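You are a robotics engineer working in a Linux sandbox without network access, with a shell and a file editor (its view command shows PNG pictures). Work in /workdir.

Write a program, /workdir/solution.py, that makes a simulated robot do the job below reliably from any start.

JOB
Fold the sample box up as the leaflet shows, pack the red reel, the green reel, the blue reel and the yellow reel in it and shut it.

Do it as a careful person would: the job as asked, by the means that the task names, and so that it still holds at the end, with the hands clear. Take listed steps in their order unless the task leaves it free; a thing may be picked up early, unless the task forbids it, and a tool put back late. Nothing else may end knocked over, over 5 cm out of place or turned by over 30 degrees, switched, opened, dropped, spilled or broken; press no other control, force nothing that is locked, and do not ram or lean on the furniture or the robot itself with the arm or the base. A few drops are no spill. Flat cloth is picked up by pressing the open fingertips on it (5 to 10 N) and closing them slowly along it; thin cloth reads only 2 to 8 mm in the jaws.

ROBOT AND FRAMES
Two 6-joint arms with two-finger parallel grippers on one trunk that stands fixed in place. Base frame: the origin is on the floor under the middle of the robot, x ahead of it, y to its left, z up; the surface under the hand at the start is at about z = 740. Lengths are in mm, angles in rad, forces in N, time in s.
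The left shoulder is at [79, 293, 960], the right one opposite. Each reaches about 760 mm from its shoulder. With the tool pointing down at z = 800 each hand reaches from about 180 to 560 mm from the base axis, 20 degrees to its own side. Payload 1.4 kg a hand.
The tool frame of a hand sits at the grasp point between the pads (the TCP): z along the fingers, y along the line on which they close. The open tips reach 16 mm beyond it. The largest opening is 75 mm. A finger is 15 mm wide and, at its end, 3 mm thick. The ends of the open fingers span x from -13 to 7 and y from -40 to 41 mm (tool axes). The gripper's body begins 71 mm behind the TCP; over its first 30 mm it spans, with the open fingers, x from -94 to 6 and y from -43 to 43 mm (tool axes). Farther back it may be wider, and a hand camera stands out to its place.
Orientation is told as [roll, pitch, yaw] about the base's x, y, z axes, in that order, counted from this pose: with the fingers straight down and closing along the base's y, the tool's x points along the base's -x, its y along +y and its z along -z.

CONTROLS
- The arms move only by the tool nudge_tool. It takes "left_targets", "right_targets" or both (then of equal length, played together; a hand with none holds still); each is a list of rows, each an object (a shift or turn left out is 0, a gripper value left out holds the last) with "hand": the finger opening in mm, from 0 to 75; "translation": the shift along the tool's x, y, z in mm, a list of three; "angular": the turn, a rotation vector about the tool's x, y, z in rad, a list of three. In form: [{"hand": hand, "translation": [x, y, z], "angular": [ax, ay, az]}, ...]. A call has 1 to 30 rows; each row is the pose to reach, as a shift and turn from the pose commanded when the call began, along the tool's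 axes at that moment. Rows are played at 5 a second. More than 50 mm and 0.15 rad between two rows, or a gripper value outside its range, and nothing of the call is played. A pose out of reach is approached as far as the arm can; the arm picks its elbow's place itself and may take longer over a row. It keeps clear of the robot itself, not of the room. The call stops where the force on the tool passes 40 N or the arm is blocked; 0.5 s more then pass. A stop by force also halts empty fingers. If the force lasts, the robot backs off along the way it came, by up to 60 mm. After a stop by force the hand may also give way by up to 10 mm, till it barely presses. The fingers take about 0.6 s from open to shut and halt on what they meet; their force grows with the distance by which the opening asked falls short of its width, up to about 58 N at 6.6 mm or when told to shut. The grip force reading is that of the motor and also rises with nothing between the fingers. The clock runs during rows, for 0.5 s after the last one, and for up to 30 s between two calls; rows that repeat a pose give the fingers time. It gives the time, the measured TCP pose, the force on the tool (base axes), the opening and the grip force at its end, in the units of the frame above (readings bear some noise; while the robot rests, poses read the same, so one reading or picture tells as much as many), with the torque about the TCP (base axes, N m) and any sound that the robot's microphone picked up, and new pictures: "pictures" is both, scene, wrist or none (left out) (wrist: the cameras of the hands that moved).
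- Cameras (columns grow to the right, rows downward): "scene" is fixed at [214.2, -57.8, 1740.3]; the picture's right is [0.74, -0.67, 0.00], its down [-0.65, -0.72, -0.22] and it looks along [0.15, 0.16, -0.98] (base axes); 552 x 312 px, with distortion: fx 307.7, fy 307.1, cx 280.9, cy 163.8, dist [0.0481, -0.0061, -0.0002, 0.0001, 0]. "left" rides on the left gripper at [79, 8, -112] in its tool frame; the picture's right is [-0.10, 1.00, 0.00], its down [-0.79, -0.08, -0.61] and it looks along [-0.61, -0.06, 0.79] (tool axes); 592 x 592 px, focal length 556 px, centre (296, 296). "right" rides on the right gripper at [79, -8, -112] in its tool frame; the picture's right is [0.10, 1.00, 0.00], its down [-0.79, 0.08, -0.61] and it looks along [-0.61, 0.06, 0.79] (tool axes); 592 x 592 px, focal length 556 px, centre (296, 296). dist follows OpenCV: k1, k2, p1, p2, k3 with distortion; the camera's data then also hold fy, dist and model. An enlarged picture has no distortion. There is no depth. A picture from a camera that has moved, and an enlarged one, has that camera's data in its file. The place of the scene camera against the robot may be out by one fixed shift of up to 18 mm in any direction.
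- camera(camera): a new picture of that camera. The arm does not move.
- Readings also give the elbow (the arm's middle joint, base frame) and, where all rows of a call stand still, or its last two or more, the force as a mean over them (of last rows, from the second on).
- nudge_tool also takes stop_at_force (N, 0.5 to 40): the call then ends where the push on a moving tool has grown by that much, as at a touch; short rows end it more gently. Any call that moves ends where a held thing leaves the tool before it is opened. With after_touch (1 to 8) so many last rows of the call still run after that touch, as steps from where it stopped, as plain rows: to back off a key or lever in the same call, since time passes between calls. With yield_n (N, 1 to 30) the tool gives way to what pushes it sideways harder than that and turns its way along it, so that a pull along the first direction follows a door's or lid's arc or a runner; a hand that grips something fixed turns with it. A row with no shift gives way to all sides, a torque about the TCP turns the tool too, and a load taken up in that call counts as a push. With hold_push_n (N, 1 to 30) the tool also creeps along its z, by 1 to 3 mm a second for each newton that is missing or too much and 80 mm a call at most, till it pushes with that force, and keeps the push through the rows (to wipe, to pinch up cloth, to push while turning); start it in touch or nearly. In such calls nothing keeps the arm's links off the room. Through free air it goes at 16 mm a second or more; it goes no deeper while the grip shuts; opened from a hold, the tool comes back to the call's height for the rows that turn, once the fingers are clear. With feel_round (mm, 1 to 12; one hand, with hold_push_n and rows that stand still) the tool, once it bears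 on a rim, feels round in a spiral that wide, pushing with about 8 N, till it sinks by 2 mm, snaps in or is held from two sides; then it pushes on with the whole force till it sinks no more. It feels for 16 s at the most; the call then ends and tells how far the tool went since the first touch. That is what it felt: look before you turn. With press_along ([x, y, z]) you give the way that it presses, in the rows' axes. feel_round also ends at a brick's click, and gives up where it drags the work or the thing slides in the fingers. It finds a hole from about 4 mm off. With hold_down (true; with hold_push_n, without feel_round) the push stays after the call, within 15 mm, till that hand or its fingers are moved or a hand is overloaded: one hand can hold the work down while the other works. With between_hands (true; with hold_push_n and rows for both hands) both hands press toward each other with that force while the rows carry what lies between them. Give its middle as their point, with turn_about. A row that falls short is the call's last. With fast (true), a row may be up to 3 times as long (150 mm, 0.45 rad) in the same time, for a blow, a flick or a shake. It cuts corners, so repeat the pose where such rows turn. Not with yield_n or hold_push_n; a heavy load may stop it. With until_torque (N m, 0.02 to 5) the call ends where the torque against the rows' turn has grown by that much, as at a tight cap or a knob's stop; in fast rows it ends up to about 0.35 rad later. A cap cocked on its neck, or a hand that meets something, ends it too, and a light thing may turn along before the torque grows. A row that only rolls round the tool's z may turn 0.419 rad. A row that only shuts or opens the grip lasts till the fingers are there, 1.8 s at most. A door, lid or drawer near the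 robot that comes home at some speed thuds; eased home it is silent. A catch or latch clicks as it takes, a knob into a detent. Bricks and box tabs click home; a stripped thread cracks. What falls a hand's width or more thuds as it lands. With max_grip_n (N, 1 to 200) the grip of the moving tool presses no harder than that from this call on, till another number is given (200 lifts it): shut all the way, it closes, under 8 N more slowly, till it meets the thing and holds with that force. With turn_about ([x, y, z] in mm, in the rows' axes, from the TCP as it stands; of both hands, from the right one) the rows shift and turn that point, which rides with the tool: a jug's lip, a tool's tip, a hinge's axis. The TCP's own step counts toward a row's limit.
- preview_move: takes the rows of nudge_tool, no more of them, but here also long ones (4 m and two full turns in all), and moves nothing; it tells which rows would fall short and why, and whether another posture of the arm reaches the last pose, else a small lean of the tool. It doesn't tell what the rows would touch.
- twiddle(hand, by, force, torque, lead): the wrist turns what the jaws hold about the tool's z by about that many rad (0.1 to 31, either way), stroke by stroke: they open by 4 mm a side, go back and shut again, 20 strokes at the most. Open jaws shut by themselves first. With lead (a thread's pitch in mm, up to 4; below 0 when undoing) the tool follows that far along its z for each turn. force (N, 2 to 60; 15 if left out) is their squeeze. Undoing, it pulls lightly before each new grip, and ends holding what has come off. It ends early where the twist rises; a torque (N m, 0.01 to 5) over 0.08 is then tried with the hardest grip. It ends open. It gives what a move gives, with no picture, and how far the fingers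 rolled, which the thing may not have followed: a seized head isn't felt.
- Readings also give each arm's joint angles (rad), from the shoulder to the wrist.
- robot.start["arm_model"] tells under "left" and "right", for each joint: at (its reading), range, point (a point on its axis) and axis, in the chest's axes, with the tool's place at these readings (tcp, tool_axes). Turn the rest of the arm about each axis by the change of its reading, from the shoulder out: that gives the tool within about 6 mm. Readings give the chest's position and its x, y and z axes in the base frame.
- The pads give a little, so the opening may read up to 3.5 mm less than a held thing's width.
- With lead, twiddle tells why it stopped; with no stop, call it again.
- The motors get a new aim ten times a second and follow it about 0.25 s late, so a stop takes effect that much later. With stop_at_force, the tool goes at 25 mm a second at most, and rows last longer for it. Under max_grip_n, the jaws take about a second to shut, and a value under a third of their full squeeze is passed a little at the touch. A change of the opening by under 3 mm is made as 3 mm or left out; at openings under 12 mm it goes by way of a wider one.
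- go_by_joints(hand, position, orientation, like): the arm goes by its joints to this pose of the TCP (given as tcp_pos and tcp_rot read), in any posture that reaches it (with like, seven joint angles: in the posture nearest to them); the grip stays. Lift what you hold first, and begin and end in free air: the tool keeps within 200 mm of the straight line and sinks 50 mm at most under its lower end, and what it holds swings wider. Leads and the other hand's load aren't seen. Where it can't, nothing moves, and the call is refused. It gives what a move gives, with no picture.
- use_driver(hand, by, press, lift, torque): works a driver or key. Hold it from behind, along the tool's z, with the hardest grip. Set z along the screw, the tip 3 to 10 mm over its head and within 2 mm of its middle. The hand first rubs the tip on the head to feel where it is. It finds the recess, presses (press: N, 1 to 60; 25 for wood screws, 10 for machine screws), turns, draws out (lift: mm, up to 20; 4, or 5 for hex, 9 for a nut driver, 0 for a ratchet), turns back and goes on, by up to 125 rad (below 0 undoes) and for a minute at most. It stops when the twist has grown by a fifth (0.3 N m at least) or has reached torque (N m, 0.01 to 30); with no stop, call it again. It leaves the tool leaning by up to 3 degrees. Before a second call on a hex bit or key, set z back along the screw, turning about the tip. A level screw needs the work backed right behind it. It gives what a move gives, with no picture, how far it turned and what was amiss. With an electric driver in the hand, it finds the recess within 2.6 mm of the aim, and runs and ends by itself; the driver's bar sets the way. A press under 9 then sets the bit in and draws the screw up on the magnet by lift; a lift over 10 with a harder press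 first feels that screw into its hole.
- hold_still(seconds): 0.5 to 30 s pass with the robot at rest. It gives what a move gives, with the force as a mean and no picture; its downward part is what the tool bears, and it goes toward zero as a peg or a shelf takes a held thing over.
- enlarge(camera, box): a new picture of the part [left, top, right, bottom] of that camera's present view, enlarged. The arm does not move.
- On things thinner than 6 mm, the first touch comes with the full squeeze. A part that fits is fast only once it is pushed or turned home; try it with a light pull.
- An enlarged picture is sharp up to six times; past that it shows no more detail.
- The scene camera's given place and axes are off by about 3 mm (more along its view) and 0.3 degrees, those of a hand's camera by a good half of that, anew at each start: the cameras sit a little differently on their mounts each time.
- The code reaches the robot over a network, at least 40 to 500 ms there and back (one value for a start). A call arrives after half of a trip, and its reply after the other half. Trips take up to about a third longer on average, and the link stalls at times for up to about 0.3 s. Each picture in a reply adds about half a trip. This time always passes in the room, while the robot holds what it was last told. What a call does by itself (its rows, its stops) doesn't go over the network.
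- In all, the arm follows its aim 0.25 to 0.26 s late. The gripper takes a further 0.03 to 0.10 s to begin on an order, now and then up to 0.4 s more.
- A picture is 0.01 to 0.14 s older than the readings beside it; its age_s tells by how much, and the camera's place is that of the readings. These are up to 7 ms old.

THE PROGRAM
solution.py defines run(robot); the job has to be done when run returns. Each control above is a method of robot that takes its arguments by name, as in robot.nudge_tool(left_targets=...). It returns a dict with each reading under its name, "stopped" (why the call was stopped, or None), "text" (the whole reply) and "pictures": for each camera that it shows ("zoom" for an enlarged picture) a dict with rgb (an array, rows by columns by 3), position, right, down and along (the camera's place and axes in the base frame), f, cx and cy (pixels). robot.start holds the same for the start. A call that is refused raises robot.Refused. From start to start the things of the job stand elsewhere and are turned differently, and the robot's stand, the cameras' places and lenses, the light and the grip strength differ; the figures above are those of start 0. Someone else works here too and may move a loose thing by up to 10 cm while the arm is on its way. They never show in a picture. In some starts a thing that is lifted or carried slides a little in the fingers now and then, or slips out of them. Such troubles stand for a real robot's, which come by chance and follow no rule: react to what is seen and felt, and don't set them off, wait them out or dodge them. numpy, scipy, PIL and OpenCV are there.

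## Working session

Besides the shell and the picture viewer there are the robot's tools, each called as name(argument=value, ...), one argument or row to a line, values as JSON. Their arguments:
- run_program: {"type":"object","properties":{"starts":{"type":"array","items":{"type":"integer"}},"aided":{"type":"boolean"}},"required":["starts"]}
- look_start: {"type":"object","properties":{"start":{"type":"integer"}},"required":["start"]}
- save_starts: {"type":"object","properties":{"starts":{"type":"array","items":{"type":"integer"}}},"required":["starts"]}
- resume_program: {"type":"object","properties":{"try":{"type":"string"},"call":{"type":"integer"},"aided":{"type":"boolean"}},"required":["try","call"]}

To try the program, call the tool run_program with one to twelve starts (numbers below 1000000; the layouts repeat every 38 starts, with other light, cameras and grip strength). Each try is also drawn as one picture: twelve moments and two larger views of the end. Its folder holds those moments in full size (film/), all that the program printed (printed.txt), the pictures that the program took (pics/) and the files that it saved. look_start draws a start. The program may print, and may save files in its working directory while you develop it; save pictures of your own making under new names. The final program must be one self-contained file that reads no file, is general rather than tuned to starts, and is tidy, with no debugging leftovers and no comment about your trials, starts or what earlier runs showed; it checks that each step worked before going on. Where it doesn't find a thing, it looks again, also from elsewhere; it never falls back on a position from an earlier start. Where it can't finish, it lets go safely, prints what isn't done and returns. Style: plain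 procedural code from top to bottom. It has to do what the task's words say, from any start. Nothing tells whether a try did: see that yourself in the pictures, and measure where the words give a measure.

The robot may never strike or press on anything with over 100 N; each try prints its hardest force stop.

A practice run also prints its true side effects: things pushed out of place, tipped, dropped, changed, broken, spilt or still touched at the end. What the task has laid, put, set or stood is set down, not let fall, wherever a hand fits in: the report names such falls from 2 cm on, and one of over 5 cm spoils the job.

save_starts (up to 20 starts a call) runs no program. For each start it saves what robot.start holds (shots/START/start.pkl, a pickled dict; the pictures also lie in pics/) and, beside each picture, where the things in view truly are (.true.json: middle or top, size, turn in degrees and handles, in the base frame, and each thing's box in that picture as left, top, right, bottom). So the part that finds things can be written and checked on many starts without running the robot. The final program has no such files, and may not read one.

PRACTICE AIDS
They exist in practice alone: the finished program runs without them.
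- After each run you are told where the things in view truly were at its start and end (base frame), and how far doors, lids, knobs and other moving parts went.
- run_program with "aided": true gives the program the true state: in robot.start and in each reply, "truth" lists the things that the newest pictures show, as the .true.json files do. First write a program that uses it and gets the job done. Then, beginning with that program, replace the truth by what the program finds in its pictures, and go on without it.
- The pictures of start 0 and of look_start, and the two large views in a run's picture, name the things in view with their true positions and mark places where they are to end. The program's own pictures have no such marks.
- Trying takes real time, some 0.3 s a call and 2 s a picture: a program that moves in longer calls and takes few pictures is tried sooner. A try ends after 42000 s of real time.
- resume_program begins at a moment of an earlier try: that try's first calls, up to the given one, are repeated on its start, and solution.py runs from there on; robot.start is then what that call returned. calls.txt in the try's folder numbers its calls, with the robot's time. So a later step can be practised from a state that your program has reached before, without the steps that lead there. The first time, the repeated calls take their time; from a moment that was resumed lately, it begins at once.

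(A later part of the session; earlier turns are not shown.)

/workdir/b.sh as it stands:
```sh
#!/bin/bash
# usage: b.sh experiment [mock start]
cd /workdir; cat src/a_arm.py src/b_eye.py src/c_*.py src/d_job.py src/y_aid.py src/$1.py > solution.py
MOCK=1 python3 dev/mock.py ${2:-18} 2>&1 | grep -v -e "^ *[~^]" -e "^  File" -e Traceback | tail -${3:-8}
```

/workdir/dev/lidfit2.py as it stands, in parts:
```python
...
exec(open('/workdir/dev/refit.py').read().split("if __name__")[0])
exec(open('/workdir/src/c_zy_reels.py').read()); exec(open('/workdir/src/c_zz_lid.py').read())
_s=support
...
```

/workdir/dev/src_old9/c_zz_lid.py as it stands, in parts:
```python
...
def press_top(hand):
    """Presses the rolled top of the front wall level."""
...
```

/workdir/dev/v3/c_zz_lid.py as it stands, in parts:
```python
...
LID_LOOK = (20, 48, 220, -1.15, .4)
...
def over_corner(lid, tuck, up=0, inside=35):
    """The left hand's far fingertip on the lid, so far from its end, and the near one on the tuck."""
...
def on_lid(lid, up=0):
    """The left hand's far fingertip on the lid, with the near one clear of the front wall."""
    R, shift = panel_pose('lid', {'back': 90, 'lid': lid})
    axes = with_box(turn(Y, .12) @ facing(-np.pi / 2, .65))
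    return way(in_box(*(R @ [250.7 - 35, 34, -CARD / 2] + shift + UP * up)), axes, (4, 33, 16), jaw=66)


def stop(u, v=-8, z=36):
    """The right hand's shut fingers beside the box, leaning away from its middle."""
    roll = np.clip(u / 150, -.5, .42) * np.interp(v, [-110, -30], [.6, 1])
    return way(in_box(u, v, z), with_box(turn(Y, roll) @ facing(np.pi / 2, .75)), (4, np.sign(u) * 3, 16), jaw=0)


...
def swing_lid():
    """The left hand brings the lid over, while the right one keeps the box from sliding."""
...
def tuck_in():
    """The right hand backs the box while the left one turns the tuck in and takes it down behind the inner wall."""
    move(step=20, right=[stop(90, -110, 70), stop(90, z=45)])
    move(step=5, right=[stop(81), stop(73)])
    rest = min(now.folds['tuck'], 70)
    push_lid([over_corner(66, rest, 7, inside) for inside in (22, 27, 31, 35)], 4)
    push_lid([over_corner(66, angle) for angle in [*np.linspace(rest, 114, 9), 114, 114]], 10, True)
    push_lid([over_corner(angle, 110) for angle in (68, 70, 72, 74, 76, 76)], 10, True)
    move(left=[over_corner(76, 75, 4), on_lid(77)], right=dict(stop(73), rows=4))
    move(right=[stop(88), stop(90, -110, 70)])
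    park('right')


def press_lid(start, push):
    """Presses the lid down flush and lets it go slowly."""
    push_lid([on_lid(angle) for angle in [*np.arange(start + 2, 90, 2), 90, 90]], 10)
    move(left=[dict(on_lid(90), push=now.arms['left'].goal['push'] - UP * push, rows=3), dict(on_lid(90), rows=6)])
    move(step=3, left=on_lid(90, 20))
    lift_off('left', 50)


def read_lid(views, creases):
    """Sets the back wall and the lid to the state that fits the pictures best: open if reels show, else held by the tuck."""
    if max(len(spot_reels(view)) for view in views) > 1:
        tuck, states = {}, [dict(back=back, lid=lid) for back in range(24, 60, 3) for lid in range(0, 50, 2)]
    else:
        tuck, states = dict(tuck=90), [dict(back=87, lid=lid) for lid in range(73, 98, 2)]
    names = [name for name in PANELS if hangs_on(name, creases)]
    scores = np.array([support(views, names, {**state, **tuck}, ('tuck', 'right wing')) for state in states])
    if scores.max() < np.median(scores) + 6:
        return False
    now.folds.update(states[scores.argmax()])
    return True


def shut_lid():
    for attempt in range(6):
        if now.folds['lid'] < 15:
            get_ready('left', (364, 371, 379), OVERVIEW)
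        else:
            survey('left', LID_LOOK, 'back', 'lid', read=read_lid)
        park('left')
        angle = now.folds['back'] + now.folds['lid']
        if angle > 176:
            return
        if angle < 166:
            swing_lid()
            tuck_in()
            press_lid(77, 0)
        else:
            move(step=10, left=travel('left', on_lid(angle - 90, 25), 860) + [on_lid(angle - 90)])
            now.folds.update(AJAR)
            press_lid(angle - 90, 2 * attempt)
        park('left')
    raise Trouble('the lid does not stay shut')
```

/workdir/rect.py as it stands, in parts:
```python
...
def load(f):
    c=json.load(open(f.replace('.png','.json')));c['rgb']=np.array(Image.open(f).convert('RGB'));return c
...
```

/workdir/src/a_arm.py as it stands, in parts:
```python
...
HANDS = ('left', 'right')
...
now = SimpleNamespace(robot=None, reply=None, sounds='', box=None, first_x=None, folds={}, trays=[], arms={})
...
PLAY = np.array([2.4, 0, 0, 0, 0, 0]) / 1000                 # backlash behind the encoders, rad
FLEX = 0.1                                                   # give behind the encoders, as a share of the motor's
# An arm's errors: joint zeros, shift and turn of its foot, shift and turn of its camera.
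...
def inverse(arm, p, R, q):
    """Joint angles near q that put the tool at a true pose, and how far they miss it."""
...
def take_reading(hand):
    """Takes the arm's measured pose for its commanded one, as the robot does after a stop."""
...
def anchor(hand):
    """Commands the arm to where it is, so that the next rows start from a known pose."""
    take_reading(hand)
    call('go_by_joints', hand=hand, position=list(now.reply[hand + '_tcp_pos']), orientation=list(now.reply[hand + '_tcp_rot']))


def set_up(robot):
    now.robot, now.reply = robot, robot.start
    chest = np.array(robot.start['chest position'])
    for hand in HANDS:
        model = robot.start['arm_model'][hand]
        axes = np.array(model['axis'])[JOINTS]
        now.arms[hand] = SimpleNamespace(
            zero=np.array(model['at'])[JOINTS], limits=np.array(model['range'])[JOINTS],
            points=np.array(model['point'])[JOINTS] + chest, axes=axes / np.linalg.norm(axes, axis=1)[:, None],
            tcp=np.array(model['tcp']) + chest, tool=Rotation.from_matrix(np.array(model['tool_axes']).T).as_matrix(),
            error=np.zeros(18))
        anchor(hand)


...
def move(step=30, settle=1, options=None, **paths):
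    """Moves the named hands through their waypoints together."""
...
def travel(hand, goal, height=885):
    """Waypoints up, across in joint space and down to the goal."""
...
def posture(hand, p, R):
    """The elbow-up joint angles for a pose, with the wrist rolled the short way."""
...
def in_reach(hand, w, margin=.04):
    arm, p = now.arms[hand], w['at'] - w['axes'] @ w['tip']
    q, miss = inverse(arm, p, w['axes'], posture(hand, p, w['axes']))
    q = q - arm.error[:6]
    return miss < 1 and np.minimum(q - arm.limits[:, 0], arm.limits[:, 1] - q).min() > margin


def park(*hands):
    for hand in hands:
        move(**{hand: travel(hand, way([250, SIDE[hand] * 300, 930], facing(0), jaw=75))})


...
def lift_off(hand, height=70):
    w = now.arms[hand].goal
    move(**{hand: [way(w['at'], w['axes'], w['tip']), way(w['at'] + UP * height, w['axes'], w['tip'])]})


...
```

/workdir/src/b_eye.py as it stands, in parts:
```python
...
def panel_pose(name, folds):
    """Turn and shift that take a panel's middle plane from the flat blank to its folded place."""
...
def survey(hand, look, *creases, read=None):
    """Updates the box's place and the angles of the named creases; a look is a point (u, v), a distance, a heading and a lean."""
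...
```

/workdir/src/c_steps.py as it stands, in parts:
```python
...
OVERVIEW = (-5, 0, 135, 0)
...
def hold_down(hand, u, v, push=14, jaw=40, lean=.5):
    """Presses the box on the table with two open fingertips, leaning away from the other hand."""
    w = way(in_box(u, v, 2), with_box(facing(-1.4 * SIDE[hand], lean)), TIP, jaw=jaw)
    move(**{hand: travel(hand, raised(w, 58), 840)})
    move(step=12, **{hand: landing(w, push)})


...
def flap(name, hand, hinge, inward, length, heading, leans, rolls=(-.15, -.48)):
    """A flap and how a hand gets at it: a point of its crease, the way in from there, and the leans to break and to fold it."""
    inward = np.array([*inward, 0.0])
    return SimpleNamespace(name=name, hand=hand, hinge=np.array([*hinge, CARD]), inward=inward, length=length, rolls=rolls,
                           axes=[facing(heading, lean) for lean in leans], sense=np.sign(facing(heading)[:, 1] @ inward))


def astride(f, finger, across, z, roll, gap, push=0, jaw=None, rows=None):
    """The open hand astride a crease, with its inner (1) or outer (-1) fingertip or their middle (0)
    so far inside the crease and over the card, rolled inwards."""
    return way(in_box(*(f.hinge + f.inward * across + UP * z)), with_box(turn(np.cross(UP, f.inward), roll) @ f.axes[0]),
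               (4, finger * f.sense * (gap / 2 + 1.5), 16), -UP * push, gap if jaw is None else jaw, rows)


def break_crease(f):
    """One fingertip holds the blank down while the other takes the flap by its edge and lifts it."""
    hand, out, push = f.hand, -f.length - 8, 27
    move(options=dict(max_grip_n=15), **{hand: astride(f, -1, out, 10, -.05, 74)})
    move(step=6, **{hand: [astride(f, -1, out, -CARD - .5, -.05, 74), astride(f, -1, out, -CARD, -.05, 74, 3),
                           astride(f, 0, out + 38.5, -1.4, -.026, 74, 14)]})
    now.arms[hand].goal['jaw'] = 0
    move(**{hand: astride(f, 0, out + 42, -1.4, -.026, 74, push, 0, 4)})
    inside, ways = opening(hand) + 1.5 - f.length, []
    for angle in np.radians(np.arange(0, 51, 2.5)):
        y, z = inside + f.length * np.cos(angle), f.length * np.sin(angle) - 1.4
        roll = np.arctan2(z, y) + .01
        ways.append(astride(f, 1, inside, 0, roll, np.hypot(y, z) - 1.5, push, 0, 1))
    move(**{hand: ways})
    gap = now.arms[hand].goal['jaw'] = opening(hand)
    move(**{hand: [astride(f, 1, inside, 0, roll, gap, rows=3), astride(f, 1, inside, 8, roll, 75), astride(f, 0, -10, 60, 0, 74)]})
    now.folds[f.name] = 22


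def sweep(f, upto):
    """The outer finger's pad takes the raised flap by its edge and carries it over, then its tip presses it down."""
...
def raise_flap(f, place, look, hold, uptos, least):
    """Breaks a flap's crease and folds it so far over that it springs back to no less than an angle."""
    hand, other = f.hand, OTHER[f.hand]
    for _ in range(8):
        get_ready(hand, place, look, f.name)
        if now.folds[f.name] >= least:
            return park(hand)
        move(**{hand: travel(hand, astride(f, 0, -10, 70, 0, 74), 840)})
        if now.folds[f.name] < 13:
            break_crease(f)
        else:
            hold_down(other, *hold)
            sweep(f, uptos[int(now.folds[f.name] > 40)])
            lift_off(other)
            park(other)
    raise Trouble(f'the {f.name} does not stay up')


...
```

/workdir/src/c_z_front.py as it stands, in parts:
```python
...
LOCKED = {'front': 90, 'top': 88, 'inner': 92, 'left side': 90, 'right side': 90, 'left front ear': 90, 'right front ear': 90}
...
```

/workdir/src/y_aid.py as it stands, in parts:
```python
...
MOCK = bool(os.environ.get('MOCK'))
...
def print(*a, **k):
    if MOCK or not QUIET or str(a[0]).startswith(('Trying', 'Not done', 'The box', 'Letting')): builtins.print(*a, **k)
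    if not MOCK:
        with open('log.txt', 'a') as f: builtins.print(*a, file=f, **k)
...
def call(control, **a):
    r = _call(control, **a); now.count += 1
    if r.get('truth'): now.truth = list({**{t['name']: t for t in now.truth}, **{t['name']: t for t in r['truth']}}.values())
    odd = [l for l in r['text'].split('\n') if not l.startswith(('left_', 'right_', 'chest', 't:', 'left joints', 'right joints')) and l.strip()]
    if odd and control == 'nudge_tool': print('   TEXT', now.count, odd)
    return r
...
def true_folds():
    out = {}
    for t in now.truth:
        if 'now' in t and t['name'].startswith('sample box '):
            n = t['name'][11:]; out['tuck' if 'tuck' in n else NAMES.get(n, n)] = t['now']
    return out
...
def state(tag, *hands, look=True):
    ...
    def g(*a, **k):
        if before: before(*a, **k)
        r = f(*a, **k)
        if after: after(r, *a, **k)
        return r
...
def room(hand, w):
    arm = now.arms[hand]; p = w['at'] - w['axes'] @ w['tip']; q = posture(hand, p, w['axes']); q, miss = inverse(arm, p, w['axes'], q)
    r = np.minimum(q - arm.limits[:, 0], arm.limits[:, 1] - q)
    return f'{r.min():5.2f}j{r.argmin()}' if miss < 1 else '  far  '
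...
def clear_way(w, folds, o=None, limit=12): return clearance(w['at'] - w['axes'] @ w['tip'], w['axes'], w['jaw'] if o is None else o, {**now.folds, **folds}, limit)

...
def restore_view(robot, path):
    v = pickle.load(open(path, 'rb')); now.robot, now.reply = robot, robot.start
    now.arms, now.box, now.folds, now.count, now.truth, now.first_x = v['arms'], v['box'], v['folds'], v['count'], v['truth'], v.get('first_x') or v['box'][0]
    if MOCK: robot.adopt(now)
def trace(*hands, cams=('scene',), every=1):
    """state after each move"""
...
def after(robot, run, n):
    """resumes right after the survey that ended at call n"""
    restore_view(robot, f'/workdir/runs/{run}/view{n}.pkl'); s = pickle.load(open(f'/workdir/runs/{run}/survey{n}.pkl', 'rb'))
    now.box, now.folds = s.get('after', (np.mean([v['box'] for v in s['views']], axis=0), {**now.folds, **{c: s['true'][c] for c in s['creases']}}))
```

```bash
cd /workdir && cat runs/113_start1/log.txt | sed -n '/== 5/,$p' | cut -c1-220 | head -50; echo; cat runs/113_start12/log.txt | cut -c1-220 | tail -30
```

```text
== 5 roll the front wall over #295
  see #299 l 353,8,0 err 6.7,2.1,0.4 ls=84(85) front=0(0) 2 
    break_front #307 | 390,0,742 y0 t0 front=31 rbe=94
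  see #311 l 396,3,0 err 6.4,3.4,0.5 ls=86(84) front=33(31) 2 
    roll_front #350 r e[-1,-1,-3] F[-3,1,4] o14.6 g0 | 390,1,741 y0 t0 front=89 inner=40 ls=88 rs=88 top=77
    lock_front #368 | 387,-5,742 y0 t0 inner=108 lfe=90 rfe=90 top=70
  see #372 l 386,3,0 err -0.9,8.1,0.1 ls=90(88) front=66(90) 2 
  WRONG front
    roll_front #411 r e[-7,-13,-17] F[-1,1,2] o15.4 g0 | 386,4,742 y-1 t0 front=44 inner=60 ls=85 rs=79 top=54
    lock_front #429 | 397,6,742 y3 t0 inner=18 lfe=73 ls=71 rs=68
Trying to roll the front wall over: the tabs have not clicked.
  no fit 440
  see #444 l 405,1,6 err 8.0,-4.8,2.9 ls=68(71) front=78(45) 2 
  WRONG front
  see #455 l 365,-7,0 err -21.2,-7.0,1.2 ls=74(85) front=65(45) 2 
  WRONG left side
  WRONG front
  no fit 464
  no fit 466
  no fit 468
  locate 418,-2,0 err 7.5,0.5,0.0
  no fit 472
  no fit 474
  no fit 476
Trying to roll the front wall over: the box is not as it should be.
  see #486 l 416,-0,-0 err 6.4,2.8,-0.0  2 
  see #497 l 361,-9,1 err -21.9,-7.6,1.0 ls=72(85) front=62(45) 2 
  WRONG left side
  WRONG front
  no fit 506
  no fit 508
  no fit 510
  locate 418,-2,0 err 7.5,1.5,0.0
  no fit 514
  no fit 516
  no fit 518
Trying to roll the front wall over: the box is not as it should be.
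Not done: roll the front wall over, fold the tuck up, fold the left wing up, fold the right wing up, crease the back wall, pack the red reel, pack the green reel, pack the blue reel, pack the yellow reel, shut the lid.

  see #46 r 312,83,-18 err 0.4,3.1,1.4  2 
  see #58 r 345,66,-2 err 1.5,3.9,1.1  2 
  no match 77
  cal 13 0.73 343,69,-2 err -0.1,6.8,1.4
== 1 fold the left side up #91
  see #95 l 343,70,-2 err -0.0,7.6,1.4 ls=0(0) 2 
    break_crease #102 | 342,57,742 y-3 t0 ls=17
  see #106 l 342,65,-2 err -0.1,7.8,1.2 ls=18(17) 2 
    sweep #138 | 342,57,741 y-3 t0 lbe=-9 lfe=-9 ls=83
  see #144 l 342,65,-2 err 0.0,8.0,1.1 ls=83(83) 2 
== 2 fold the right side up #145
  see #149 r 342,64,-2 err -0.3,6.8,1.2 rs=0(0) 2 
   lean 153 0.05 True [361. -10. 743.] [0.88 1.56 0.24 1.82 2.16 0.98]
   TEXT 154 ['stops so far: 1, the hardest at 50 N', 'stopped in row 21 (right hand): the force on the tool passed its limit at 50 N (the readings are from after the stop); the commanded pose is now the measured one']
Trying to fold the right side up: a move was cut short: stopped in row 21 (right hand): the force on the tool passed its limit at 50 N (the readings are from after the stop); the commanded pose is now the measured one.
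   TEXT 155 ['stops so far: 1, the hardest at 50 N']
   lean 155 0.03 True [348. -53. 755.] [0.85 1.29 0.88 1.47 2.15 0.89]
   TEXT 156 ['right hand out of reach, approached as far as the arm can: row 1 (row 1: joint 4 at its end (1 is at the shoulder); short by 3.0 mm and 0.035 rad)', 'stops so far: 1, the hardest at 50 N']
Letting go: a move was cut short: out of reach.
   TEXT 157 ['right hand out of reach, approached as far as the arm can: row 1 (row 1: joint 4 at its end (1 is at the shoulder); short by 32.0 mm and 0.122 rad)', 'stops so far: 1, the hardest at 50 N']
Trying to fold the right side up: a move was cut short: out of reach.
   TEXT 158 ['stops so far: 1, the hardest at 50 N']
   TEXT 159 ['right hand out of reach, approached as far as the arm can: row 2 (row 2: joint 4 at its end (1 is at the shoulder); short by 4.0 mm and 0.017 rad)', 'stops so far: 1, the hardest at 50 N']
Letting go: a move was cut short: out of reach.
   TEXT 160 ['right hand out of reach, approached as far as the arm can: row 1 (row 1: joint 4 at its end (1 is at the shoulder); short by 31.0 mm and 0.122 rad)', 'stops so far: 1, the hardest at 50 N']
Trying to fold the right side up: a move was cut short: out of reach.
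   TEXT 161 ['stops so far: 1, the hardest at 50 N']
   TEXT 162 ['right hand out of reach, approached as far as the arm can: row 2 (row 2: joint 4 at its end (1 is at the shoulder); short by 3.0 mm and 0.017 rad)', 'stops so far: 1, the hardest at 50 N']
Letting go: a move was cut short: out of reach.
Not done: fold the right side up, fold the left ears in, fold the right ears in, roll the front wall over, fold the tuck up, fold the left wing up, fold the right wing up, crease the back wall, pack the red reel, pack th
```

```bash
cd /workdir && cat dev/mock.py; python3 -c "
import pickle,numpy as np
s=pickle.load(open('shots/12/start.pkl','rb'))
print(np.array(s['arm_model']['left']['range']))
"; cat gap.sh; sed -n 150,160p runs/113_start12/calls.txt | cut -c1-200
```

```text
import sys,pickle,json,runpy,numpy as np,os
sys.path.insert(0,'/workdir/dev')
exec(open('/workdir/dev/kin.py').read())
from links import *
HAND=np.load('/workdir/ck/hand.npy')
def near(B,k):
    (a,ra),(b,rb)=B;d=np.linalg.norm(a[k][:,None]-b[k],axis=2)-ra[:,None]-rb;i,j=np.unravel_index(d.argmin(),d.shape);H=np.r_[HAND,HAND[HAND[:,1]==1]]
    return [(int(H[n,0]),*H[n,2:5].round().astype(int).tolist()) for n in(i,j)],a[k][i].round().tolist()
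class Refused(Exception):pass
class Mock:
    Refused=Refused
    def __init__(s,n):
        s.start=pickle.load(open(f'/workdir/shots/{n}/start.pkl','rb'));s.r=dict(s.start);s.m={h:make_model(s.start,h) for h in('left','right')}
        s.truth=json.load(open(f'/workdir/shots/{n}/pics/000_scene.true.json'))['things'];s.start['truth']=s.truth;s.n=0
        s.pose={h:(np.array(s.r[h+'_tcp_pos']),rpy(s.r[h+'_tcp_rot'])) for h in s.m}
        s.q={h:ik(s.m[h],*s.pose[h],np.array(s.r[h+'_joint angles'])[JOINTS])[0] for h in s.m}
    def out(s,pics=()):
        s.n+=1;r=dict(s.r,truth=s.truth,stopped=None,text='',pictures={k:s.start['pictures'].get(k,s.start['pictures']['scene']) for k in pics})
        for h in s.m:
            q=np.zeros(7);q[JOINTS]=s.q[h];r[h+'_joint angles']=q.tolist();r[h+'_tcp_pos']=s.pose[h][0].tolist();r[h+'_tcp_rot']=to_rpy(s.pose[h][1]).tolist()
        s.r=r;return r
    def nudge_tool(s,**a):
        hs=[h for h in s.m if h+'_targets' in a];T={h:[(s.q[h],*s.pose[h],s.r[h+'_opening'])] if h not in hs else [] for h in s.m}
        for h in hs:
            rows=a[h+'_targets'];assert 1<=len(rows)<=30;p0,R=s.pose[h];last=s.pose[h];bad=set();gap=99;where=[]
            for w in rows:
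                p=p0+R@w.get('translation',[0,0,0]);Rn=R@Rot.from_rotvec(w.get('angular',[0,0,0])).as_matrix()
                assert np.linalg.norm(p-last[0])<=50 and np.linalg.norm(rotvec(last[1].T@Rn))<=.15,'long row';last=p,Rn
                s.q[h],e,mg=ik(s.m[h],p,Rn,s.q[h])
                if e>1 or mg.min()<0:bad.add(f'limit j{mg.argmin()}' if mg.min()<0 else 'reach')
                o=w.get('hand',s.r[h+'_opening']);assert 0<=w.get('hand',0)<=75;o=69 if o==0 and s.r[h+'_opening']>=66 and p[2]<765 else max(o,2.5);s.r[h+'_opening']=o
                T[h].append((s.q[h],p,Rn,o));c=o/2+3.5;V=np.array([[7,c,16],[-8,c,16],[7,c+23,-60],[-80,c+23,-60],[-94,max(c+23,43),-75],[7,72,-100],[86,45,-108],[100,20,-125],[7,20,-100]])
                V=np.r_[V,V*[1,-1,1]]@Rn.T+p;t=np.linspace(0,1,12)[:,None,None];n=len(V)//2
                P=np.concatenate([(V[[i,i+n]]*t+V[[j,j+n]]*(1-t)).reshape(-1,3) for i,j in[(0,2),(1,3),(3,4),(2,5),(6,7),(6,8)]])
                z=P[(P[:,2]>775)&(P[:,2]<856),0]
                if len(z) and z.min()<166:gap,where=min((gap,where),(z.min()-164,p.round().tolist()));bad.add('platform')
            if bad:print('   MOCK',s.n,h,bad,round(gap),where or p.round())
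            s.pose[h]=last
        B=[]
        for h,t in T.items():
            t=t*(len(rows)//len(t));fs=[link_frames(s.m[h]['pt'],s.m[h]['ax'],s.m[h]['at'],*r[:3]) for r in t]
            B.append(balls(HAND,(np.array([[f[0] for f in g] for g in fs]),np.array([[f[1] for f in g] for g in fs])),np.array([r[3] for r in t]),h))
        g=gaps(*B)
        if g.min()<float(os.environ.get('GAP',10)):print('   ARMS',s.n,round(g.min()),[T[h][min(g.argmin(),len(T[h])-1)][1].round().tolist() for h in T],near(B,g.argmin()))
        k=a.get('pictures');return s.out({'wrist':hs,'both':hs+['scene'],'scene':['scene']}.get(k,()))
    def go_by_joints(s,hand,position,orientation,like=None):
        s.pose[hand]=np.array(position),rpy(orientation);s.q[hand]=ik(s.m[hand],*s.pose[hand],s.q[hand],200)[0];return s.out()
    def adopt(s,now):
        s.r=dict(now.reply);s.truth=now.truth
        for h,a in now.arms.items():
            s.pose[h]=a.sent;s.q[h]=a.aim.copy();s.m[h]=dict(at=a.zero,lim=a.limits,pt=a.points,ax=a.axes,p=a.tcp,R=a.tool)
    def camera(s,camera):return s.out([camera])
    def enlarge(s,camera,box):return s.out(['zoom'])
    def hold_still(s,seconds):return s.out()
    def preview_move(s,**a):return s.out()
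os.makedirs('/tmp/mock',exist_ok=True);os.chdir('/tmp/mock')
g=runpy.run_path('/workdir/solution.py');G=g['run'].__globals__
for k in():
    if k in G:G[k]=lambda *a,**k:None
m=Mock(int(sys.argv[1]));g['run'](m);print('mock ok',m.n,'calls')
[[-2.58309  3.01942]
 [-1.53589  2.05949]
 [ 0.       0.     ]
 [ 0.03491  3.05433]
 [-1.53589  1.53589]
 [ 0.03491  3.10669]
 [-2.05949  2.05949]]
#!/bin/bash
# least arm gaps, commanded and actual, and other flags
cd /workdir; for n in "" 1; do NOPUSH=$n GAP=${3:-25} ./b.sh $1 ${2:-7} 400 > /tmp/gap.txt; echo "nopush=$n: $(grep ARMS /tmp/gap.txt | awk '{printf "%s:%s ",$2,$3}')"; [ -z "$n" ] && grep -v ARMS /tmp/gap.txt | tail -${4:-8}; done
150 395.0 s nudge_tool
151 396.4 s nudge_tool
152 398.2 s nudge_tool
153 400.0 s nudge_tool
154 404.9 s nudge_tool
155 406.9 s nudge_tool
156 407.8 s nudge_tool
157 408.9 s nudge_tool
158 410.9 s nudge_tool
159 412.1 s nudge_tool
160 413.2 s nudge_tool
```

```bash
cd /workdir && python3 - <<'E'
import re
p='src/a_arm.py'; s=open(p).read()
s=s.replace("""FLEX = 0.1 ""","""LEAST_ELBOW = .4                                             # a straighter arm misjudges the force on its tool
FLEX = 0.1 """)
s=s.replace("""            error=np.zeros(18))
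        anchor(hand)""","""            error=np.zeros(18))
        now.arms[hand].limits[2, 0] = LEAST_ELBOW
        anchor(hand)""")
s=s.replace("""        for hand in HANDS:
            take_reading(hand)
        slipped""","""        for hand in HANDS:
            (take_reading if reply['stopped'] else anchor)(hand)
        slipped""")
open(p,'w').write(s)
p='src/c_steps.py'; s=open(p).read()
s=s.replace('''def break_crease(f):
    """One fingertip holds the blank down while the other takes the flap by its edge and lifts it."""
    hand, out, push = f.hand, -f.length - 8, 27
''','''def break_crease(f, hand):
    """One fingertip holds the blank down while the other takes the flap by its edge and lifts it."""
    out, push = -f.length - 8, 27
    move(**{hand: travel(hand, astride(f, 0, -10, 70, 0, 74), 840)})
''')
s=s.replace('''        move(**{hand: travel(hand, astride(f, 0, -10, 70, 0, 74), 840)})
        if now.folds[f.name] < 13:
            break_crease(f)
        else:
            hold_down(other, *hold)
            sweep(f, uptos[int(now.folds[f.name] > 40)])
            lift_off(other)
            park(other)
''','''        if now.folds[f.name] >= 13:
            move(**{hand: travel(hand, astride(f, 0, -10, 70, 0, 74), 840)})
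            hold_down(other, *hold)
            sweep(f, uptos[int(now.folds[f.name] > 40)])
            lift_off(other)
            park(other)
        elif in_reach(hand, astride(f, 1, 68 - f.length, 0, .55, 63), .1):
            break_crease(f, hand)
        else:
            park(hand)
            break_crease(f, other)
            park(other)
''')
open(p,'w').write(s)
E
cat > src/e9.py <<'E'
def run(robot):
    set_up(robot)
    for name,f,x in (('side', lambda hand,s: flap(hand + ' side', hand, (22, 81.5 * s), (0, -s), 46.6, 0, (.2, .2)), (325,350,378)), ('wing', lambda hand,s: flap(hand + ' wing', hand, (190, 76.9 * s), (0, -s), 39, 0, (.45, .2)), (230,260,285))):
      for xx in x:
        for y in (-80,-60,-40,-20,0,20,40,60,80):
            now.box=np.array([xx,y,0.]); g=f('right',-1); out=[]
            for h in HANDS:
                for w in astride(g, 1, 68-g.length, 0, .55, 63), astride(g,-1,-g.length-8,0,-.05,74):
                    p=w['at']-w['axes']@w['tip']; q,m=inverse(now.arms[h],p,w['axes'],posture(h,p,w['axes']))
                    out.append(f"{h[0]} {q[2]:.2f} {room(h,w)}")
            print(name,xx,y,' | '.join(out))
    for x in 228,255,262:
      for y in -60,0,60:
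        now.box=np.array([x,y,0.]); g=flap('tuck', 'left', (250.7, 40), (-1, 0), 39.5, -np.pi / 2, (.65, .65), (-.1, -.1))
        print('tuck',x,y,[room('left',w) for w in (astride(g, 1, 68-g.length, 0, .55, 63), astride(g,-1,-g.length-8,0,-.05,74))])
E
./b.sh e9 12 100
```

```text
side 325 -80 l 1.51  1.06j5 | l 0.10   far   | r 1.78  0.72j3 | r 2.20  0.85j2
side 325 -60 l 1.60  1.09j5 | l 0.10   far   | r 1.69  0.66j3 | r 2.17  0.89j2
side 325 -40 l 1.69  1.11j5 | l 0.43  0.03j2 | r 1.61  0.59j3 | r 2.13  0.93j2
side 325 -20 l 1.77  1.14j5 | l 0.79  0.39j2 | r 1.51  0.53j3 | r 2.08  0.98j2
side 325 0 l 1.85  1.17j5 | l 0.99  0.57j3 | r 1.41  0.46j3 | r 2.03  1.03j2
side 325 20 l 1.92  1.14j2 | l 1.14  0.65j3 | r 1.29  0.39j3 | r 1.97  1.08j2
side 325 40 l 1.98  1.07j2 | l 1.28  0.72j3 | r 1.16  0.31j3 | r 1.91  1.12j3
side 325 60 l 2.04  1.01j2 | l 1.39  0.78j3 | r 1.00  0.21j3 | r 1.84  1.09j3
side 325 80 l 2.10  0.96j2 | l 1.50  0.84j3 | r 0.81  0.10j3 | r 1.76  1.05j3
side 350 -80 l 1.40  1.00j2 | l 0.10   far   | r 1.67  0.69j3 | r 2.09  0.96j2
side 350 -60 l 1.49  1.09j2 | l 0.10   far   | r 1.59  0.63j3 | r 2.06  1.00j2
side 350 -40 l 1.59  1.15j5 | l 0.10   far   | r 1.50  0.56j3 | r 2.02  1.04j2
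side 350 -20 l 1.67  1.17j5 | l 0.52  0.12j2 | r 1.40  0.50j3 | r 1.97  1.08j2
side 350 0 l 1.74  1.20j5 | l 0.81  0.41j2 | r 1.29  0.42j3 | r 1.92  1.13j2
side 350 20 l 1.81  1.23j5 | l 1.00  0.59j3 | r 1.16  0.34j3 | r 1.86  1.11j3
side 350 40 l 1.88  1.18j2 | l 1.15  0.67j3 | r 1.02  0.26j3 | r 1.80  1.08j3
side 350 60 l 1.94  1.12j2 | l 1.27  0.73j3 | r 0.83  0.15j3 | r 1.73  1.04j3
side 350 80 l 1.99  1.06j2 | l 1.39  0.79j3 | r 0.55 -0.00j3 | r 1.66  1.00j3
side 378 -80 l 1.25  0.85j2 | l 0.10   far   | r 1.54  0.65j3 | r 1.96  1.09j2
side 378 -60 l 1.36  0.96j2 | l 0.10   far   | r 1.45  0.59j3 | r 1.93  1.13j2
side 378 -40 l 1.45  1.05j2 | l 0.10   far   | r 1.36  0.52j3 | r 1.89  1.13j3
side 378 -20 l 1.54  1.14j2 | l 0.10   far   | r 1.25  0.45j3 | r 1.84  1.11j3
side 378 0 l 1.62  1.22j2 | l 0.49  0.09j2 | r 1.13  0.37j3 | r 1.79  1.08j3
side 378 20 l 1.69  1.25j4 | l 0.79  0.39j2 | r 0.99  0.28j3 | r 1.74  1.05j3
side 378 40 l 1.75  1.23j4 | l 0.97  0.57j2 | r 0.81  0.17j3 | r 1.67  1.02j3
side 378 60 l 1.81  1.21j4 | l 1.12  0.66j3 | r 0.53  0.02j3 | r 1.60  0.98j3
side 378 80 l 1.86  1.19j4 | l 1.24  0.73j3 | r 0.10   far   | r 1.53  0.94j3
wing 230 -80 l 1.50  1.10j5 | l 0.10   far   | r 1.74  0.85j4 | r 2.15  0.90j2
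wing 230 -60 l 1.60  1.12j5 | l 0.21   far   | r 1.65  0.84j4 | r 2.11  0.94j2
wing 230 -40 l 1.68  1.14j5 | l 0.64  0.24j2 | r 1.56  0.83j3 | r 2.07  0.99j2
wing 230 -20 l 1.76  1.17j5 | l 0.89  0.49j2 | r 1.46  0.75j3 | r 2.02  1.04j2
wing 230 0 l 1.84  1.19j5 | l 1.06  0.66j2 | r 1.35  0.67j3 | r 1.96  1.09j2
wing 230 20 l 1.90  1.15j2 | l 1.21  0.81j2 | r 1.22  0.59j3 | r 1.90  1.15j2
wing 230 40 l 1.96  1.09j2 | l 1.33  0.93j2 | r 1.08  0.49j3 | r 1.84  1.22j2
wing 230 60 l 2.02  1.03j2 | l 1.44  1.02j3 | r 0.90  0.38j3 | r 1.77  1.28j3
wing 230 80 l 2.07  0.98j2 | l 1.54  1.08j3 | r 0.66  0.24j3 | r 1.69  1.23j3
wing 260 -80 l 1.36  0.96j2 | l 0.10   far   | r 1.61  0.85j4 | r 2.02  1.04j2
wing 260 -60 l 1.46  1.06j2 | l 0.10   far   | r 1.52  0.85j4 | r 1.98  1.08j2
wing 260 -40 l 1.55  1.15j2 | l -0.01   far   | r 1.43  0.80j3 | r 1.94  1.12j2
wing 260 -20 l 1.63  1.20j5 | l 0.62  0.22j2 | r 1.32  0.72j3 | r 1.89  1.17j2
wing 260 0 l 1.70  1.23j5 | l 0.86  0.46j2 | r 1.20  0.64j3 | r 1.83  1.22j2
wing 260 20 l 1.77  1.25j5 | l 1.03  0.63j2 | r 1.06  0.54j3 | r 1.77  1.28j2
wing 260 40 l 1.83  1.22j2 | l 1.17  0.77j2 | r 0.89  0.43j3 | r 1.71  1.26j3
wing 260 60 l 1.89  1.16j2 | l 1.29  0.89j2 | r 0.65  0.25j2 | r 1.64  1.22j3
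wing 260 80 l 1.94  1.11j2 | l 1.40  1.00j2 | r 0.02   far   | r 1.56  1.16j2
wing 285 -80 l 1.22  0.82j2 | l 0.10   far   | r 1.49  0.85j4 | r 1.90  1.16j2
wing 285 -60 l 1.33  0.93j2 | l 0.10   far   | r 1.40  0.85j3 | r 1.86  1.20j2
wing 285 -40 l 1.42  1.02j2 | l 0.10   far   | r 1.30  0.77j3 | r 1.82  1.24j2
wing 285 -20 l 1.51  1.11j2 | l 0.03   far   | r 1.18  0.68j3 | r 1.77  1.29j2
wing 285 0 l 1.58  1.18j1 | l 0.61  0.21j2 | r 1.05  0.59j3 | r 1.71  1.29j3
wing 285 20 l 1.65  1.21j1 | l 0.85  0.45j2 | r 0.88  0.48j3 | r 1.65  1.25j3
wing 285 40 l 1.72  1.25j1 | l 1.01  0.61j2 | r 0.66  0.26j2 | r 1.59  1.19j2
wing 285 60 l 1.77  1.27j1 | l 1.15  0.75j2 | r 0.32   far   | r 1.51  1.11j2
wing 285 80 l 1.82  1.23j2 | l 1.26  0.86j2 | r 0.10   far   | r 1.43  1.03j2
tuck 228 -60 [' 1.05j5', ' 0.79j2']
tuck 228 0 [' 0.94j2', ' 0.93j4']
tuck 228 60 [' 0.83j2', ' 0.84j5']
tuck 255 -60 [' 1.02j5', ' 0.55j2']
tuck 255 0 [' 0.93j5', ' 0.75j2']
tuck 255 60 [' 0.81j5', ' 0.81j3']
tuck 262 -60 [' 1.01j5', ' 0.47j2']
tuck 262 0 [' 0.92j5', ' 0.69j2']
tuck 262 60 [' 0.81j5', ' 0.78j3']
mock ok 2 calls
```

```bash
cd /workdir && sed -i 's/astride(f, 1, 68 - f.length, 0, .55, 63), .1):/astride(f, 1, 68 - f.length, 0, .55, 63), .3):/' src/c_steps.py && grep -n "^757\|^833\|^834\|^835" runs/113_start4/calls.txt; grep -n "^311\|^350\|^36[5-9]\|^372" runs/113_start1/calls.txt; ls runs/113_start1/*.pkl | tr '\n' ' ' | sed 's/runs.113_start1.//g' | cut -c1-1500; ls runs/113_start4/pics | tail -40 | tr '\n' ' '
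```

```text
757:757 2059.6 s camera
833:833 2178.8 s camera
834:834 2181.6 s nudge_tool
835:835 2183.6 s nudge_tool
311:311 952.2 s camera
350:350 1017.4 s camera
365:365 1048.9 s nudge_tool
366:366 1050.5 s nudge_tool
367:367 1053.1 s nudge_tool
368:368 1053.4 s camera
369:369 1059.0 s nudge_tool
372:372 1066.0 s camera
ck108.pkl ck172.pkl ck2.pkl ck225.pkl ck259.pkl ck295.pkl survey112.pkl survey123.pkl survey160.pkl survey171.pkl survey176.pkl survey187.pkl survey224.pkl survey229.pkl survey258.pkl survey265.pkl survey294.pkl survey299.pkl survey311.pkl survey372.pkl survey44.pkl survey444.pkl survey455.pkl survey486.pkl survey497.pkl survey64.pkl survey75.pkl view100.pkl view102.pkl view104.pkl view107.pkl view11.pkl view110.pkl view112.pkl view121.pkl view123.pkl view13.pkl view15.pkl view158.pkl view160.pkl view169.pkl view17.pkl view171.pkl view174.pkl view176.pkl view185.pkl view187.pkl view20.pkl view22.pkl view222.pkl view224.pkl view227.pkl view229.pkl view24.pkl view256.pkl view258.pkl view26.pkl view261.pkl view263.pkl view265.pkl view28.pkl view292.pkl view294.pkl view297.pkl view299.pkl view30.pkl view309.pkl view311.pkl view33.pkl view36.pkl view370.pkl view372.pkl view39.pkl view42.pkl view438.pkl view44.pkl view440.pkl view442.pkl view444.pkl view453.pkl view455.pkl view464.pkl view466.pkl view468.pkl view472.pkl view474.pkl view476.pkl view484.pkl view486.pkl view495.pkl view497.pkl view506.pkl view508.pkl view510.pkl view514.pkl view516.pkl view518.pkl view54.pkl view56.pkl view58.pkl view62.pkl view64.pkl view7.pkl view73.pkl view75.pkl view78.pkl view80.pkl view82.pkl view84.pkl view86.pkl view88.pkl view9.pkl view91.pkl view94.pkl view96.pkl view98.pkl 
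798_left.json 798_left.png 800_left.json 800_left.png 809_left.json 809_left.png 811_left.json 811_left.png 851_scene.json 851_scene.png 861_scene.json 861_scene.png 862_scene.json 862_scene.png 869_scene.json 869_scene.png 881_scene.json 881_scene.png 888_scene.json 888_scene.png 900_scene.json 900_scene.png 906_left.json 906_left.png 908_left.json 908_left.png 925_scene.json 925_scene.png 939_left.json 939_left.png 941_left.json 941_left.png 955_scene.json 955_scene.png 969_left.json 969_left.png 971_left.json 971_left.png 987_scene.json 987_scene.png 
```

```bash
cd /workdir && python3 - <<'E'
p='src/c_zz_lid.py'; s=open(p).read()
s=s.replace("""    move(left=[over_corner(76, 75, 4), on_lid(77)], right=dict(stop(73), rows=4))
""","""    push_lid([over_corner(*state) for state in ((77.5, 104, 3), (79, 96, 6), (80.5, 86, 9), (82, 74, 10))], 10, True)
    move(left=dict(on_lid(83), rows=8), right=dict(stop(73), rows=4))
""")
s=s.replace("press_lid(77, 0)","press_lid(83, 0)")
s=s.replace("for lid in range(0, 50, 2)]","for lid in range(0, 60, 2)]")
open(p,'w').write(s)
E
cat > src/e9.py <<'E'
CHEAT = True
def tip():
    if MOCK: return
    now.truth = []
    for c in 'scene', 'left', 'right': call('camera', camera=c)
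    f = true_folds(); state('  ', 'left', 'right', look=False)
    if {'back', 'lid', 'tuck'} <= set(f):
        R, s = panel_pose('tuck', f); print('        b/l/t', f['back'], f['lid'], f['tuck'], 'tip', (R @ [290.2, 0, 0] + s)[[0, 2]].round(1))
    else: print('       ', {k: f[k] for k in f if k in ('back', 'lid', 'tuck')})
def run(robot):
    if robot.start['t'] > 1500 or MOCK and os.environ.get('LID'):
        after(robot, '113_start4', 757)
        global push_lid
        plain = push_lid
        def push_lid(ways, most, backed=False):
            for i, w in enumerate(ways):
                plain([w], most, backed)
                if MOCK and backed: print(clear_way(w, {}, limit=6))
                if backed and (len(ways) < 7 or i > 8) and not (len(ways) == 6 and i % 2 == 0): tip()
        park('left'); swing_lid(); tuck_in(); tip(); press_lid(83, 0); park('left'); state('end')
        survey('left', LID_LOOK, 'back', 'lid', read=read_lid)
    else:
        restore_view(robot, '/workdir/runs/113_start1/view370.pkl')
        now.folds.update(LOCKED); survey('left', OVERVIEW)
        trace('left', cams=('scene', 'left'))
        press_top(); print(now.sounds)
E
./b.sh e9 1 20; LID=1 ./b.sh e9 4 40
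```

```text
mock ok 7 calls
   ARMS 33 10 [[354.0, 44.0, 909.0], [283.0, -13.0, 783.0]] ([(3, -22, -25, 20), (3, -84, 65, -62)], [317.0, 16.0, 907.0])
   ARMS 34 5 [[349.0, 44.0, 906.0], [283.0, -13.0, 783.0]] ([(3, -22, -25, 20), (3, -84, 65, -62)], [312.0, 16.0, 905.0])
   ARMS 35 1 [[344.0, 44.0, 903.0], [283.0, -13.0, 783.0]] ([(3, -22, -25, 20), (3, -84, 65, -62)], [307.0, 16.0, 901.0])
   ARMS 36 -1 [[340.0, 44.0, 899.0], [283.0, -13.0, 783.0]] ([(3, -22, -25, 20), (3, -84, 65, -62)], [302.0, 16.0, 898.0])
   ARMS 37 0 [[335.0, 44.0, 896.0], [283.0, -13.0, 783.0]] ([(3, -22, -25, 20), (3, -84, 65, -62)], [297.0, 16.0, 894.0])
{}
{}
{'tuck': '3@[7,-25,16]'}
{'tuck': '0@[7,-24,16]'}
{'tuck': '-1@[7,-26,16]'}
{'tuck': '-1@[0,-22,16]'}
{'tuck': '-1@[-3,-24,16]'}
{'lid': '5@[-3,-19,10]', 'tuck': '-1@[3,-19,6]'}
{'lid': '2@[-10,-18,14]', 'tuck': '-1@[-10,-19,14]'}
{'lid': '2@[-10,-18,14]', 'tuck': '-1@[-10,-19,14]'}
{'lid': '2@[-10,-18,14]', 'tuck': '-1@[-10,-19,14]'}
{'lid': '4@[7,19,16]', 'tuck': '-1@[7,-20,-2]'}
{'lid': '1@[7,19,16]', 'tuck': '-1@[7,-25,-4]'}
{'lid': '-1@[7,20,16]', 'tuck': '-1@[7,-19,-10]'}
{'lid': '-1@[7,22,12]', 'tuck': '-1@[7,-19,-14]'}
{'lid': '-1@[7,19,2]', 'tuck': '-1@[-19,-19,4]'}
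{'lid': '-1@[7,19,2]', 'tuck': '-1@[-19,-19,4]'}
{'top': '5@[7,-24,12]', 'inner': '5@[7,-23,14]', 'lid': '-1@[7,21,0]', 'tuck': '-1@[7,-21,-16]'}
{'top': '3@[7,-23,16]', 'inner': '3@[7,-23,16]', 'lid': '-1@[-8,20,8]', 'tuck': '-1@[-17,-20,6]'}
{'front': '5@[7,-25,16]', 'top': '2@[7,-25,16]', 'inner': '4@[7,-25,16]', 'lid': '-1@[-14,22,10]', 'tuck': '-1@[-9,-28,6]'}
{'front': '4@[7,-27,16]', 'top': '2@[7,-26,16]', 'inner': '5@[7,-24,16]', 'lid': '-1@[-14,28,10]', 'tuck': '-1@[-3,-24,0]'}
mock ok 90 calls
```

resume_program(
  try="113_start4",
  call=757,
  aided=true,
)

```text
start 4: the program crashed; ended at 2205 s after 109 calls; force stops 0; side effects: sample box lid is still touched; picture: runs/114_start4/film.png
truly, at the start (base frame, mm): sample box middle [379.0, 53.0, 741.0], turned -76.0 degrees; reel middle [453.0, 274.0, 754.0], turned 3.0 degrees; sample box inside top [381.0, 54.0, 743.0], turned -76.0 degrees; reel middle [448.0, 364.0, 754.0], turned 3.0 degrees; reel middle [452.0, -263.0, 754.0], turned -24.0 degrees; reel middle [488.0, -180.0, 754.0], turned -24.0 degrees; sample box right front ear middle [311.0, -73.0, 741.0], turned to -0.0 degrees (shut 90.0, open 0.0); sample box right side middle [405.0, -49.0, 741.0], turned to -0.0 degrees (shut 90.0, open 0.0); sample box left side middle [354.0, 156.0, 741.0], turned to -0.0 degrees (shut 90.0, open 0.0); first sample tray middle [450.0, 319.0, 746.0], turned 3.0 degrees; sample box left back ear middle [446.0, 179.0, 741.0], turned to 0.0 degrees (shut 90.0, open 0.0); sample box front wall middle [286.0, 30.0, 741.0], turned to -0.0 degrees (shut 90.0, open 0.0); sample box wall top middle [260.0, 23.0, 741.0], turned to -0.0 degrees (shut 90.0, open 0.0); sample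 box inner wall middle [234.0, 17.0, 741.0], turned to 0.0 degrees (shut 90.0, open 0.0); sample box left front ear middle [259.0, 132.0, 741.0], turned to -0.0 degrees (shut 90.0, open 0.0); sample box left lid wing middle [540.0, 192.0, 741.0], turned to 0.0 degrees (shut 90.0, open 0.0)
truly, at the end (base frame, mm): sample box middle [357.0, 7.0, 741.0], turned -86.0 degrees; sample box lid flap middle [299.0, 3.0, 809.0], turned to 89.3 degrees (shut 90.0, open 0.0); sample box lid middle [368.0, 7.0, 808.0], turned to 77.7 degrees (shut 90.0, open 0.0); sample box left lid wing middle [356.0, 84.0, 792.0], turned to 90.4 degrees (shut 90.0, open 0.0); sample box wall top middle [289.0, 2.0, 790.0], turned to 87.4 degrees (shut 90.0, open 0.0); sample box inner wall middle [293.0, 2.0, 766.0], turned to 91.8 degrees (shut 90.0, open 0.0); sample box left side middle [352.0, 88.0, 766.0], turned to 90.0 degrees (shut 90.0, open 0.0); sample box front wall middle [285.0, 2.0, 766.0], turned to 89.4 degrees (shut 90.0, open 0.0); sample box right lid wing middle [365.0, -69.0, 792.0], turned to 92.2 degrees (shut 90.0, open 0.0); sample box back wall middle [430.0, 11.0, 766.0], turned to 85.7 degrees (shut 90.0, open 0.0); sample box right side middle [362.0, -75.0, 766.0], turned to 89.1 degrees (shut 90.0, open 0.0); second sample tray middle [469.0, -219.0, 746.0], turned -25.0 degrees; first sample tray middle [450.0, 319.0, 746.0], turned 3.0 degrees
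truly, parts that move: sample box right front ear turns from 90 (shut) to 0 (open) degrees: -0 at the start, -26.9 to 172 on the way, 89.6 at the end; sample box right side turns from 90 (shut) to 0 (open) degrees: -0 at the start, -0 to 146.1 on the way, 89.1 at the end; sample box left side turns from 90 (shut) to 0 (open) degrees: -0 at the start, -0 to 146.1 on the way, 90 at the end; sample box left back ear turns from 90 (shut) to 0 (open) degrees: 0 at the start, -27.1 to 172 on the way, 89.5 at the end; sample box front wall turns from 90 (shut) to 0 (open) degrees: -0 at the start, -0 to 90.7 on the way, 89.4 at the end; sample box wall top turns from 90 (shut) to 0 (open) degrees: -0 at the start, -0 to 97.6 on the way, 87.4 at the end; sample box inner wall turns from 90 (shut) to 0 (open) degrees: 0 at the start, 0 to 99.4 on the way, 91.8 at the end; sample box left front ear turns from 90 (shut) to 0 (open) degrees: -0 at the start, -27.1 to 172 on the way, 89.6 at the end
   #823 l e[-8,1,-5] F[-8,2,1] o35.8 g2 r e[8,-1,1] F[2,0,-2] o0.3 g0 | 372,6,741 y1 t0 back=85 front=89 inner=92 lbe=90 ls=90 lw=90 lid=75 rbe=89 rs=89 rw=92 top=87 tuck=98
        b/l/t 85.2 74.8 98.0 tip [-55.9  55.5]
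   #827 l e[-6,0,-4] F[-7,1,1] o35.8 g2 r e[9,-2,1] F[0,-1,-2] o0.3 g0 | 372,6,741 y1 t0 lfe=90 tuck=100
        b/l/t 85.2 74.5 100.5 tip [-54.2  55.9]
   #832 l e[0,2,-1] F[-3,2,2] o38.9 g2 r e[7,-4,1] F[0,-2,-2] o0.3 g0 | 370,6,742 y0 t0 tuck=110
        b/l/t 85.8 76.3 109.6 tip [-48.6  50.2]
   #837 l e[-1,2,-1] F[-1,2,4] o38.9 g2 r e[4,-3,1] F[7,-3,0] o0.3 g0 | 368,6,741 y0 t0 lid=80 tuck=112
        b/l/t 86.6 79.6 112.4 tip [-47.1  41.6]
   #842 l e[3,0,1] F[0,1,-1] o38.9 g2 r e[1,-1,2] F[8,-1,1] o0.3 g0 | 365,7,741 y1 t0 back=87 tuck=117
        b/l/t 87.2 78.7 117.3 tip [-44.3  42.9]
   #846 l e[2,-4,3] F[-4,0,-3] o38.9 g1 r e[-1,0,2] F[8,-2,1] o0.3 g0 | 363,6,741 y3 t0 lid=77
        b/l/t 86.9 77.3 117.1 tip [-44.3  46.4]
   #850 l e[5,-5,7] F[-7,2,2] o38.9 g1 r e[-2,2,1] F[5,-2,1] o0.3 g0 | 360,6,741 y3 t0 
        b/l/t 85.7 77.1 117.5 tip [-43.1  49.3]
   #854 l e[10,-6,8] F[-6,2,4] o43.4 g2 r e[-3,2,1] F[0,-3,0] o0.3 g0 | 360,6,741 y3 t0 lid=76
        b/l/t 86.0 75.6 116.5 tip [-44.   51.7]
   #858 l e[11,-6,7] F[-6,3,3] o47.6 g2 r e[-5,1,1] F[0,-3,2] o0.3 g0 | 359,6,741 y3 t0 tuck=114
        b/l/t 87.4 75.6 113.8 tip [-47.   48.6]
   #864 l e[16,-7,9] F[-2,0,2] o66.4 g0 r e[0,0,0] F[3,0,1] o75.0 g0 | 357,7,741 y4 t0 lid=78 tuck=89
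        b/l/t 85.7 77.6 89.4 tip [-62.2  49.3]
Traceback (most recent call last):
  File "solution.py", line 1754, in run
    park('left'); swing_lid(); tuck_in(); tip(); press_lid(83, 0); park('left'); state('end')
                                                 ~~~~~~~~~^^^^^^^
  File "solution.py", line 1458, in press_lid
    push_lid([on_lid(angle) for angle in [*np.arange(start + 2, 90, 2), 90, 90]], 10)
    ~~~~~~~~^^^^^^^^^^^^^^^^^^^^^^^^^^^^^^^^^^^^^^^^^^^^^^^^^^^^^^^^^^^^^^^^^^^^^^^^^
  File "solution.py", line 1751, in push_lid
    plain([w], most, backed)
    ~~~~~^^^^^^^^^^^^^^^^^^^
  File "solution.py", line 1424, in push_lid
    raise Trouble('the lid has caught on something')
<run_path>.Trouble: the lid has caught on something
```

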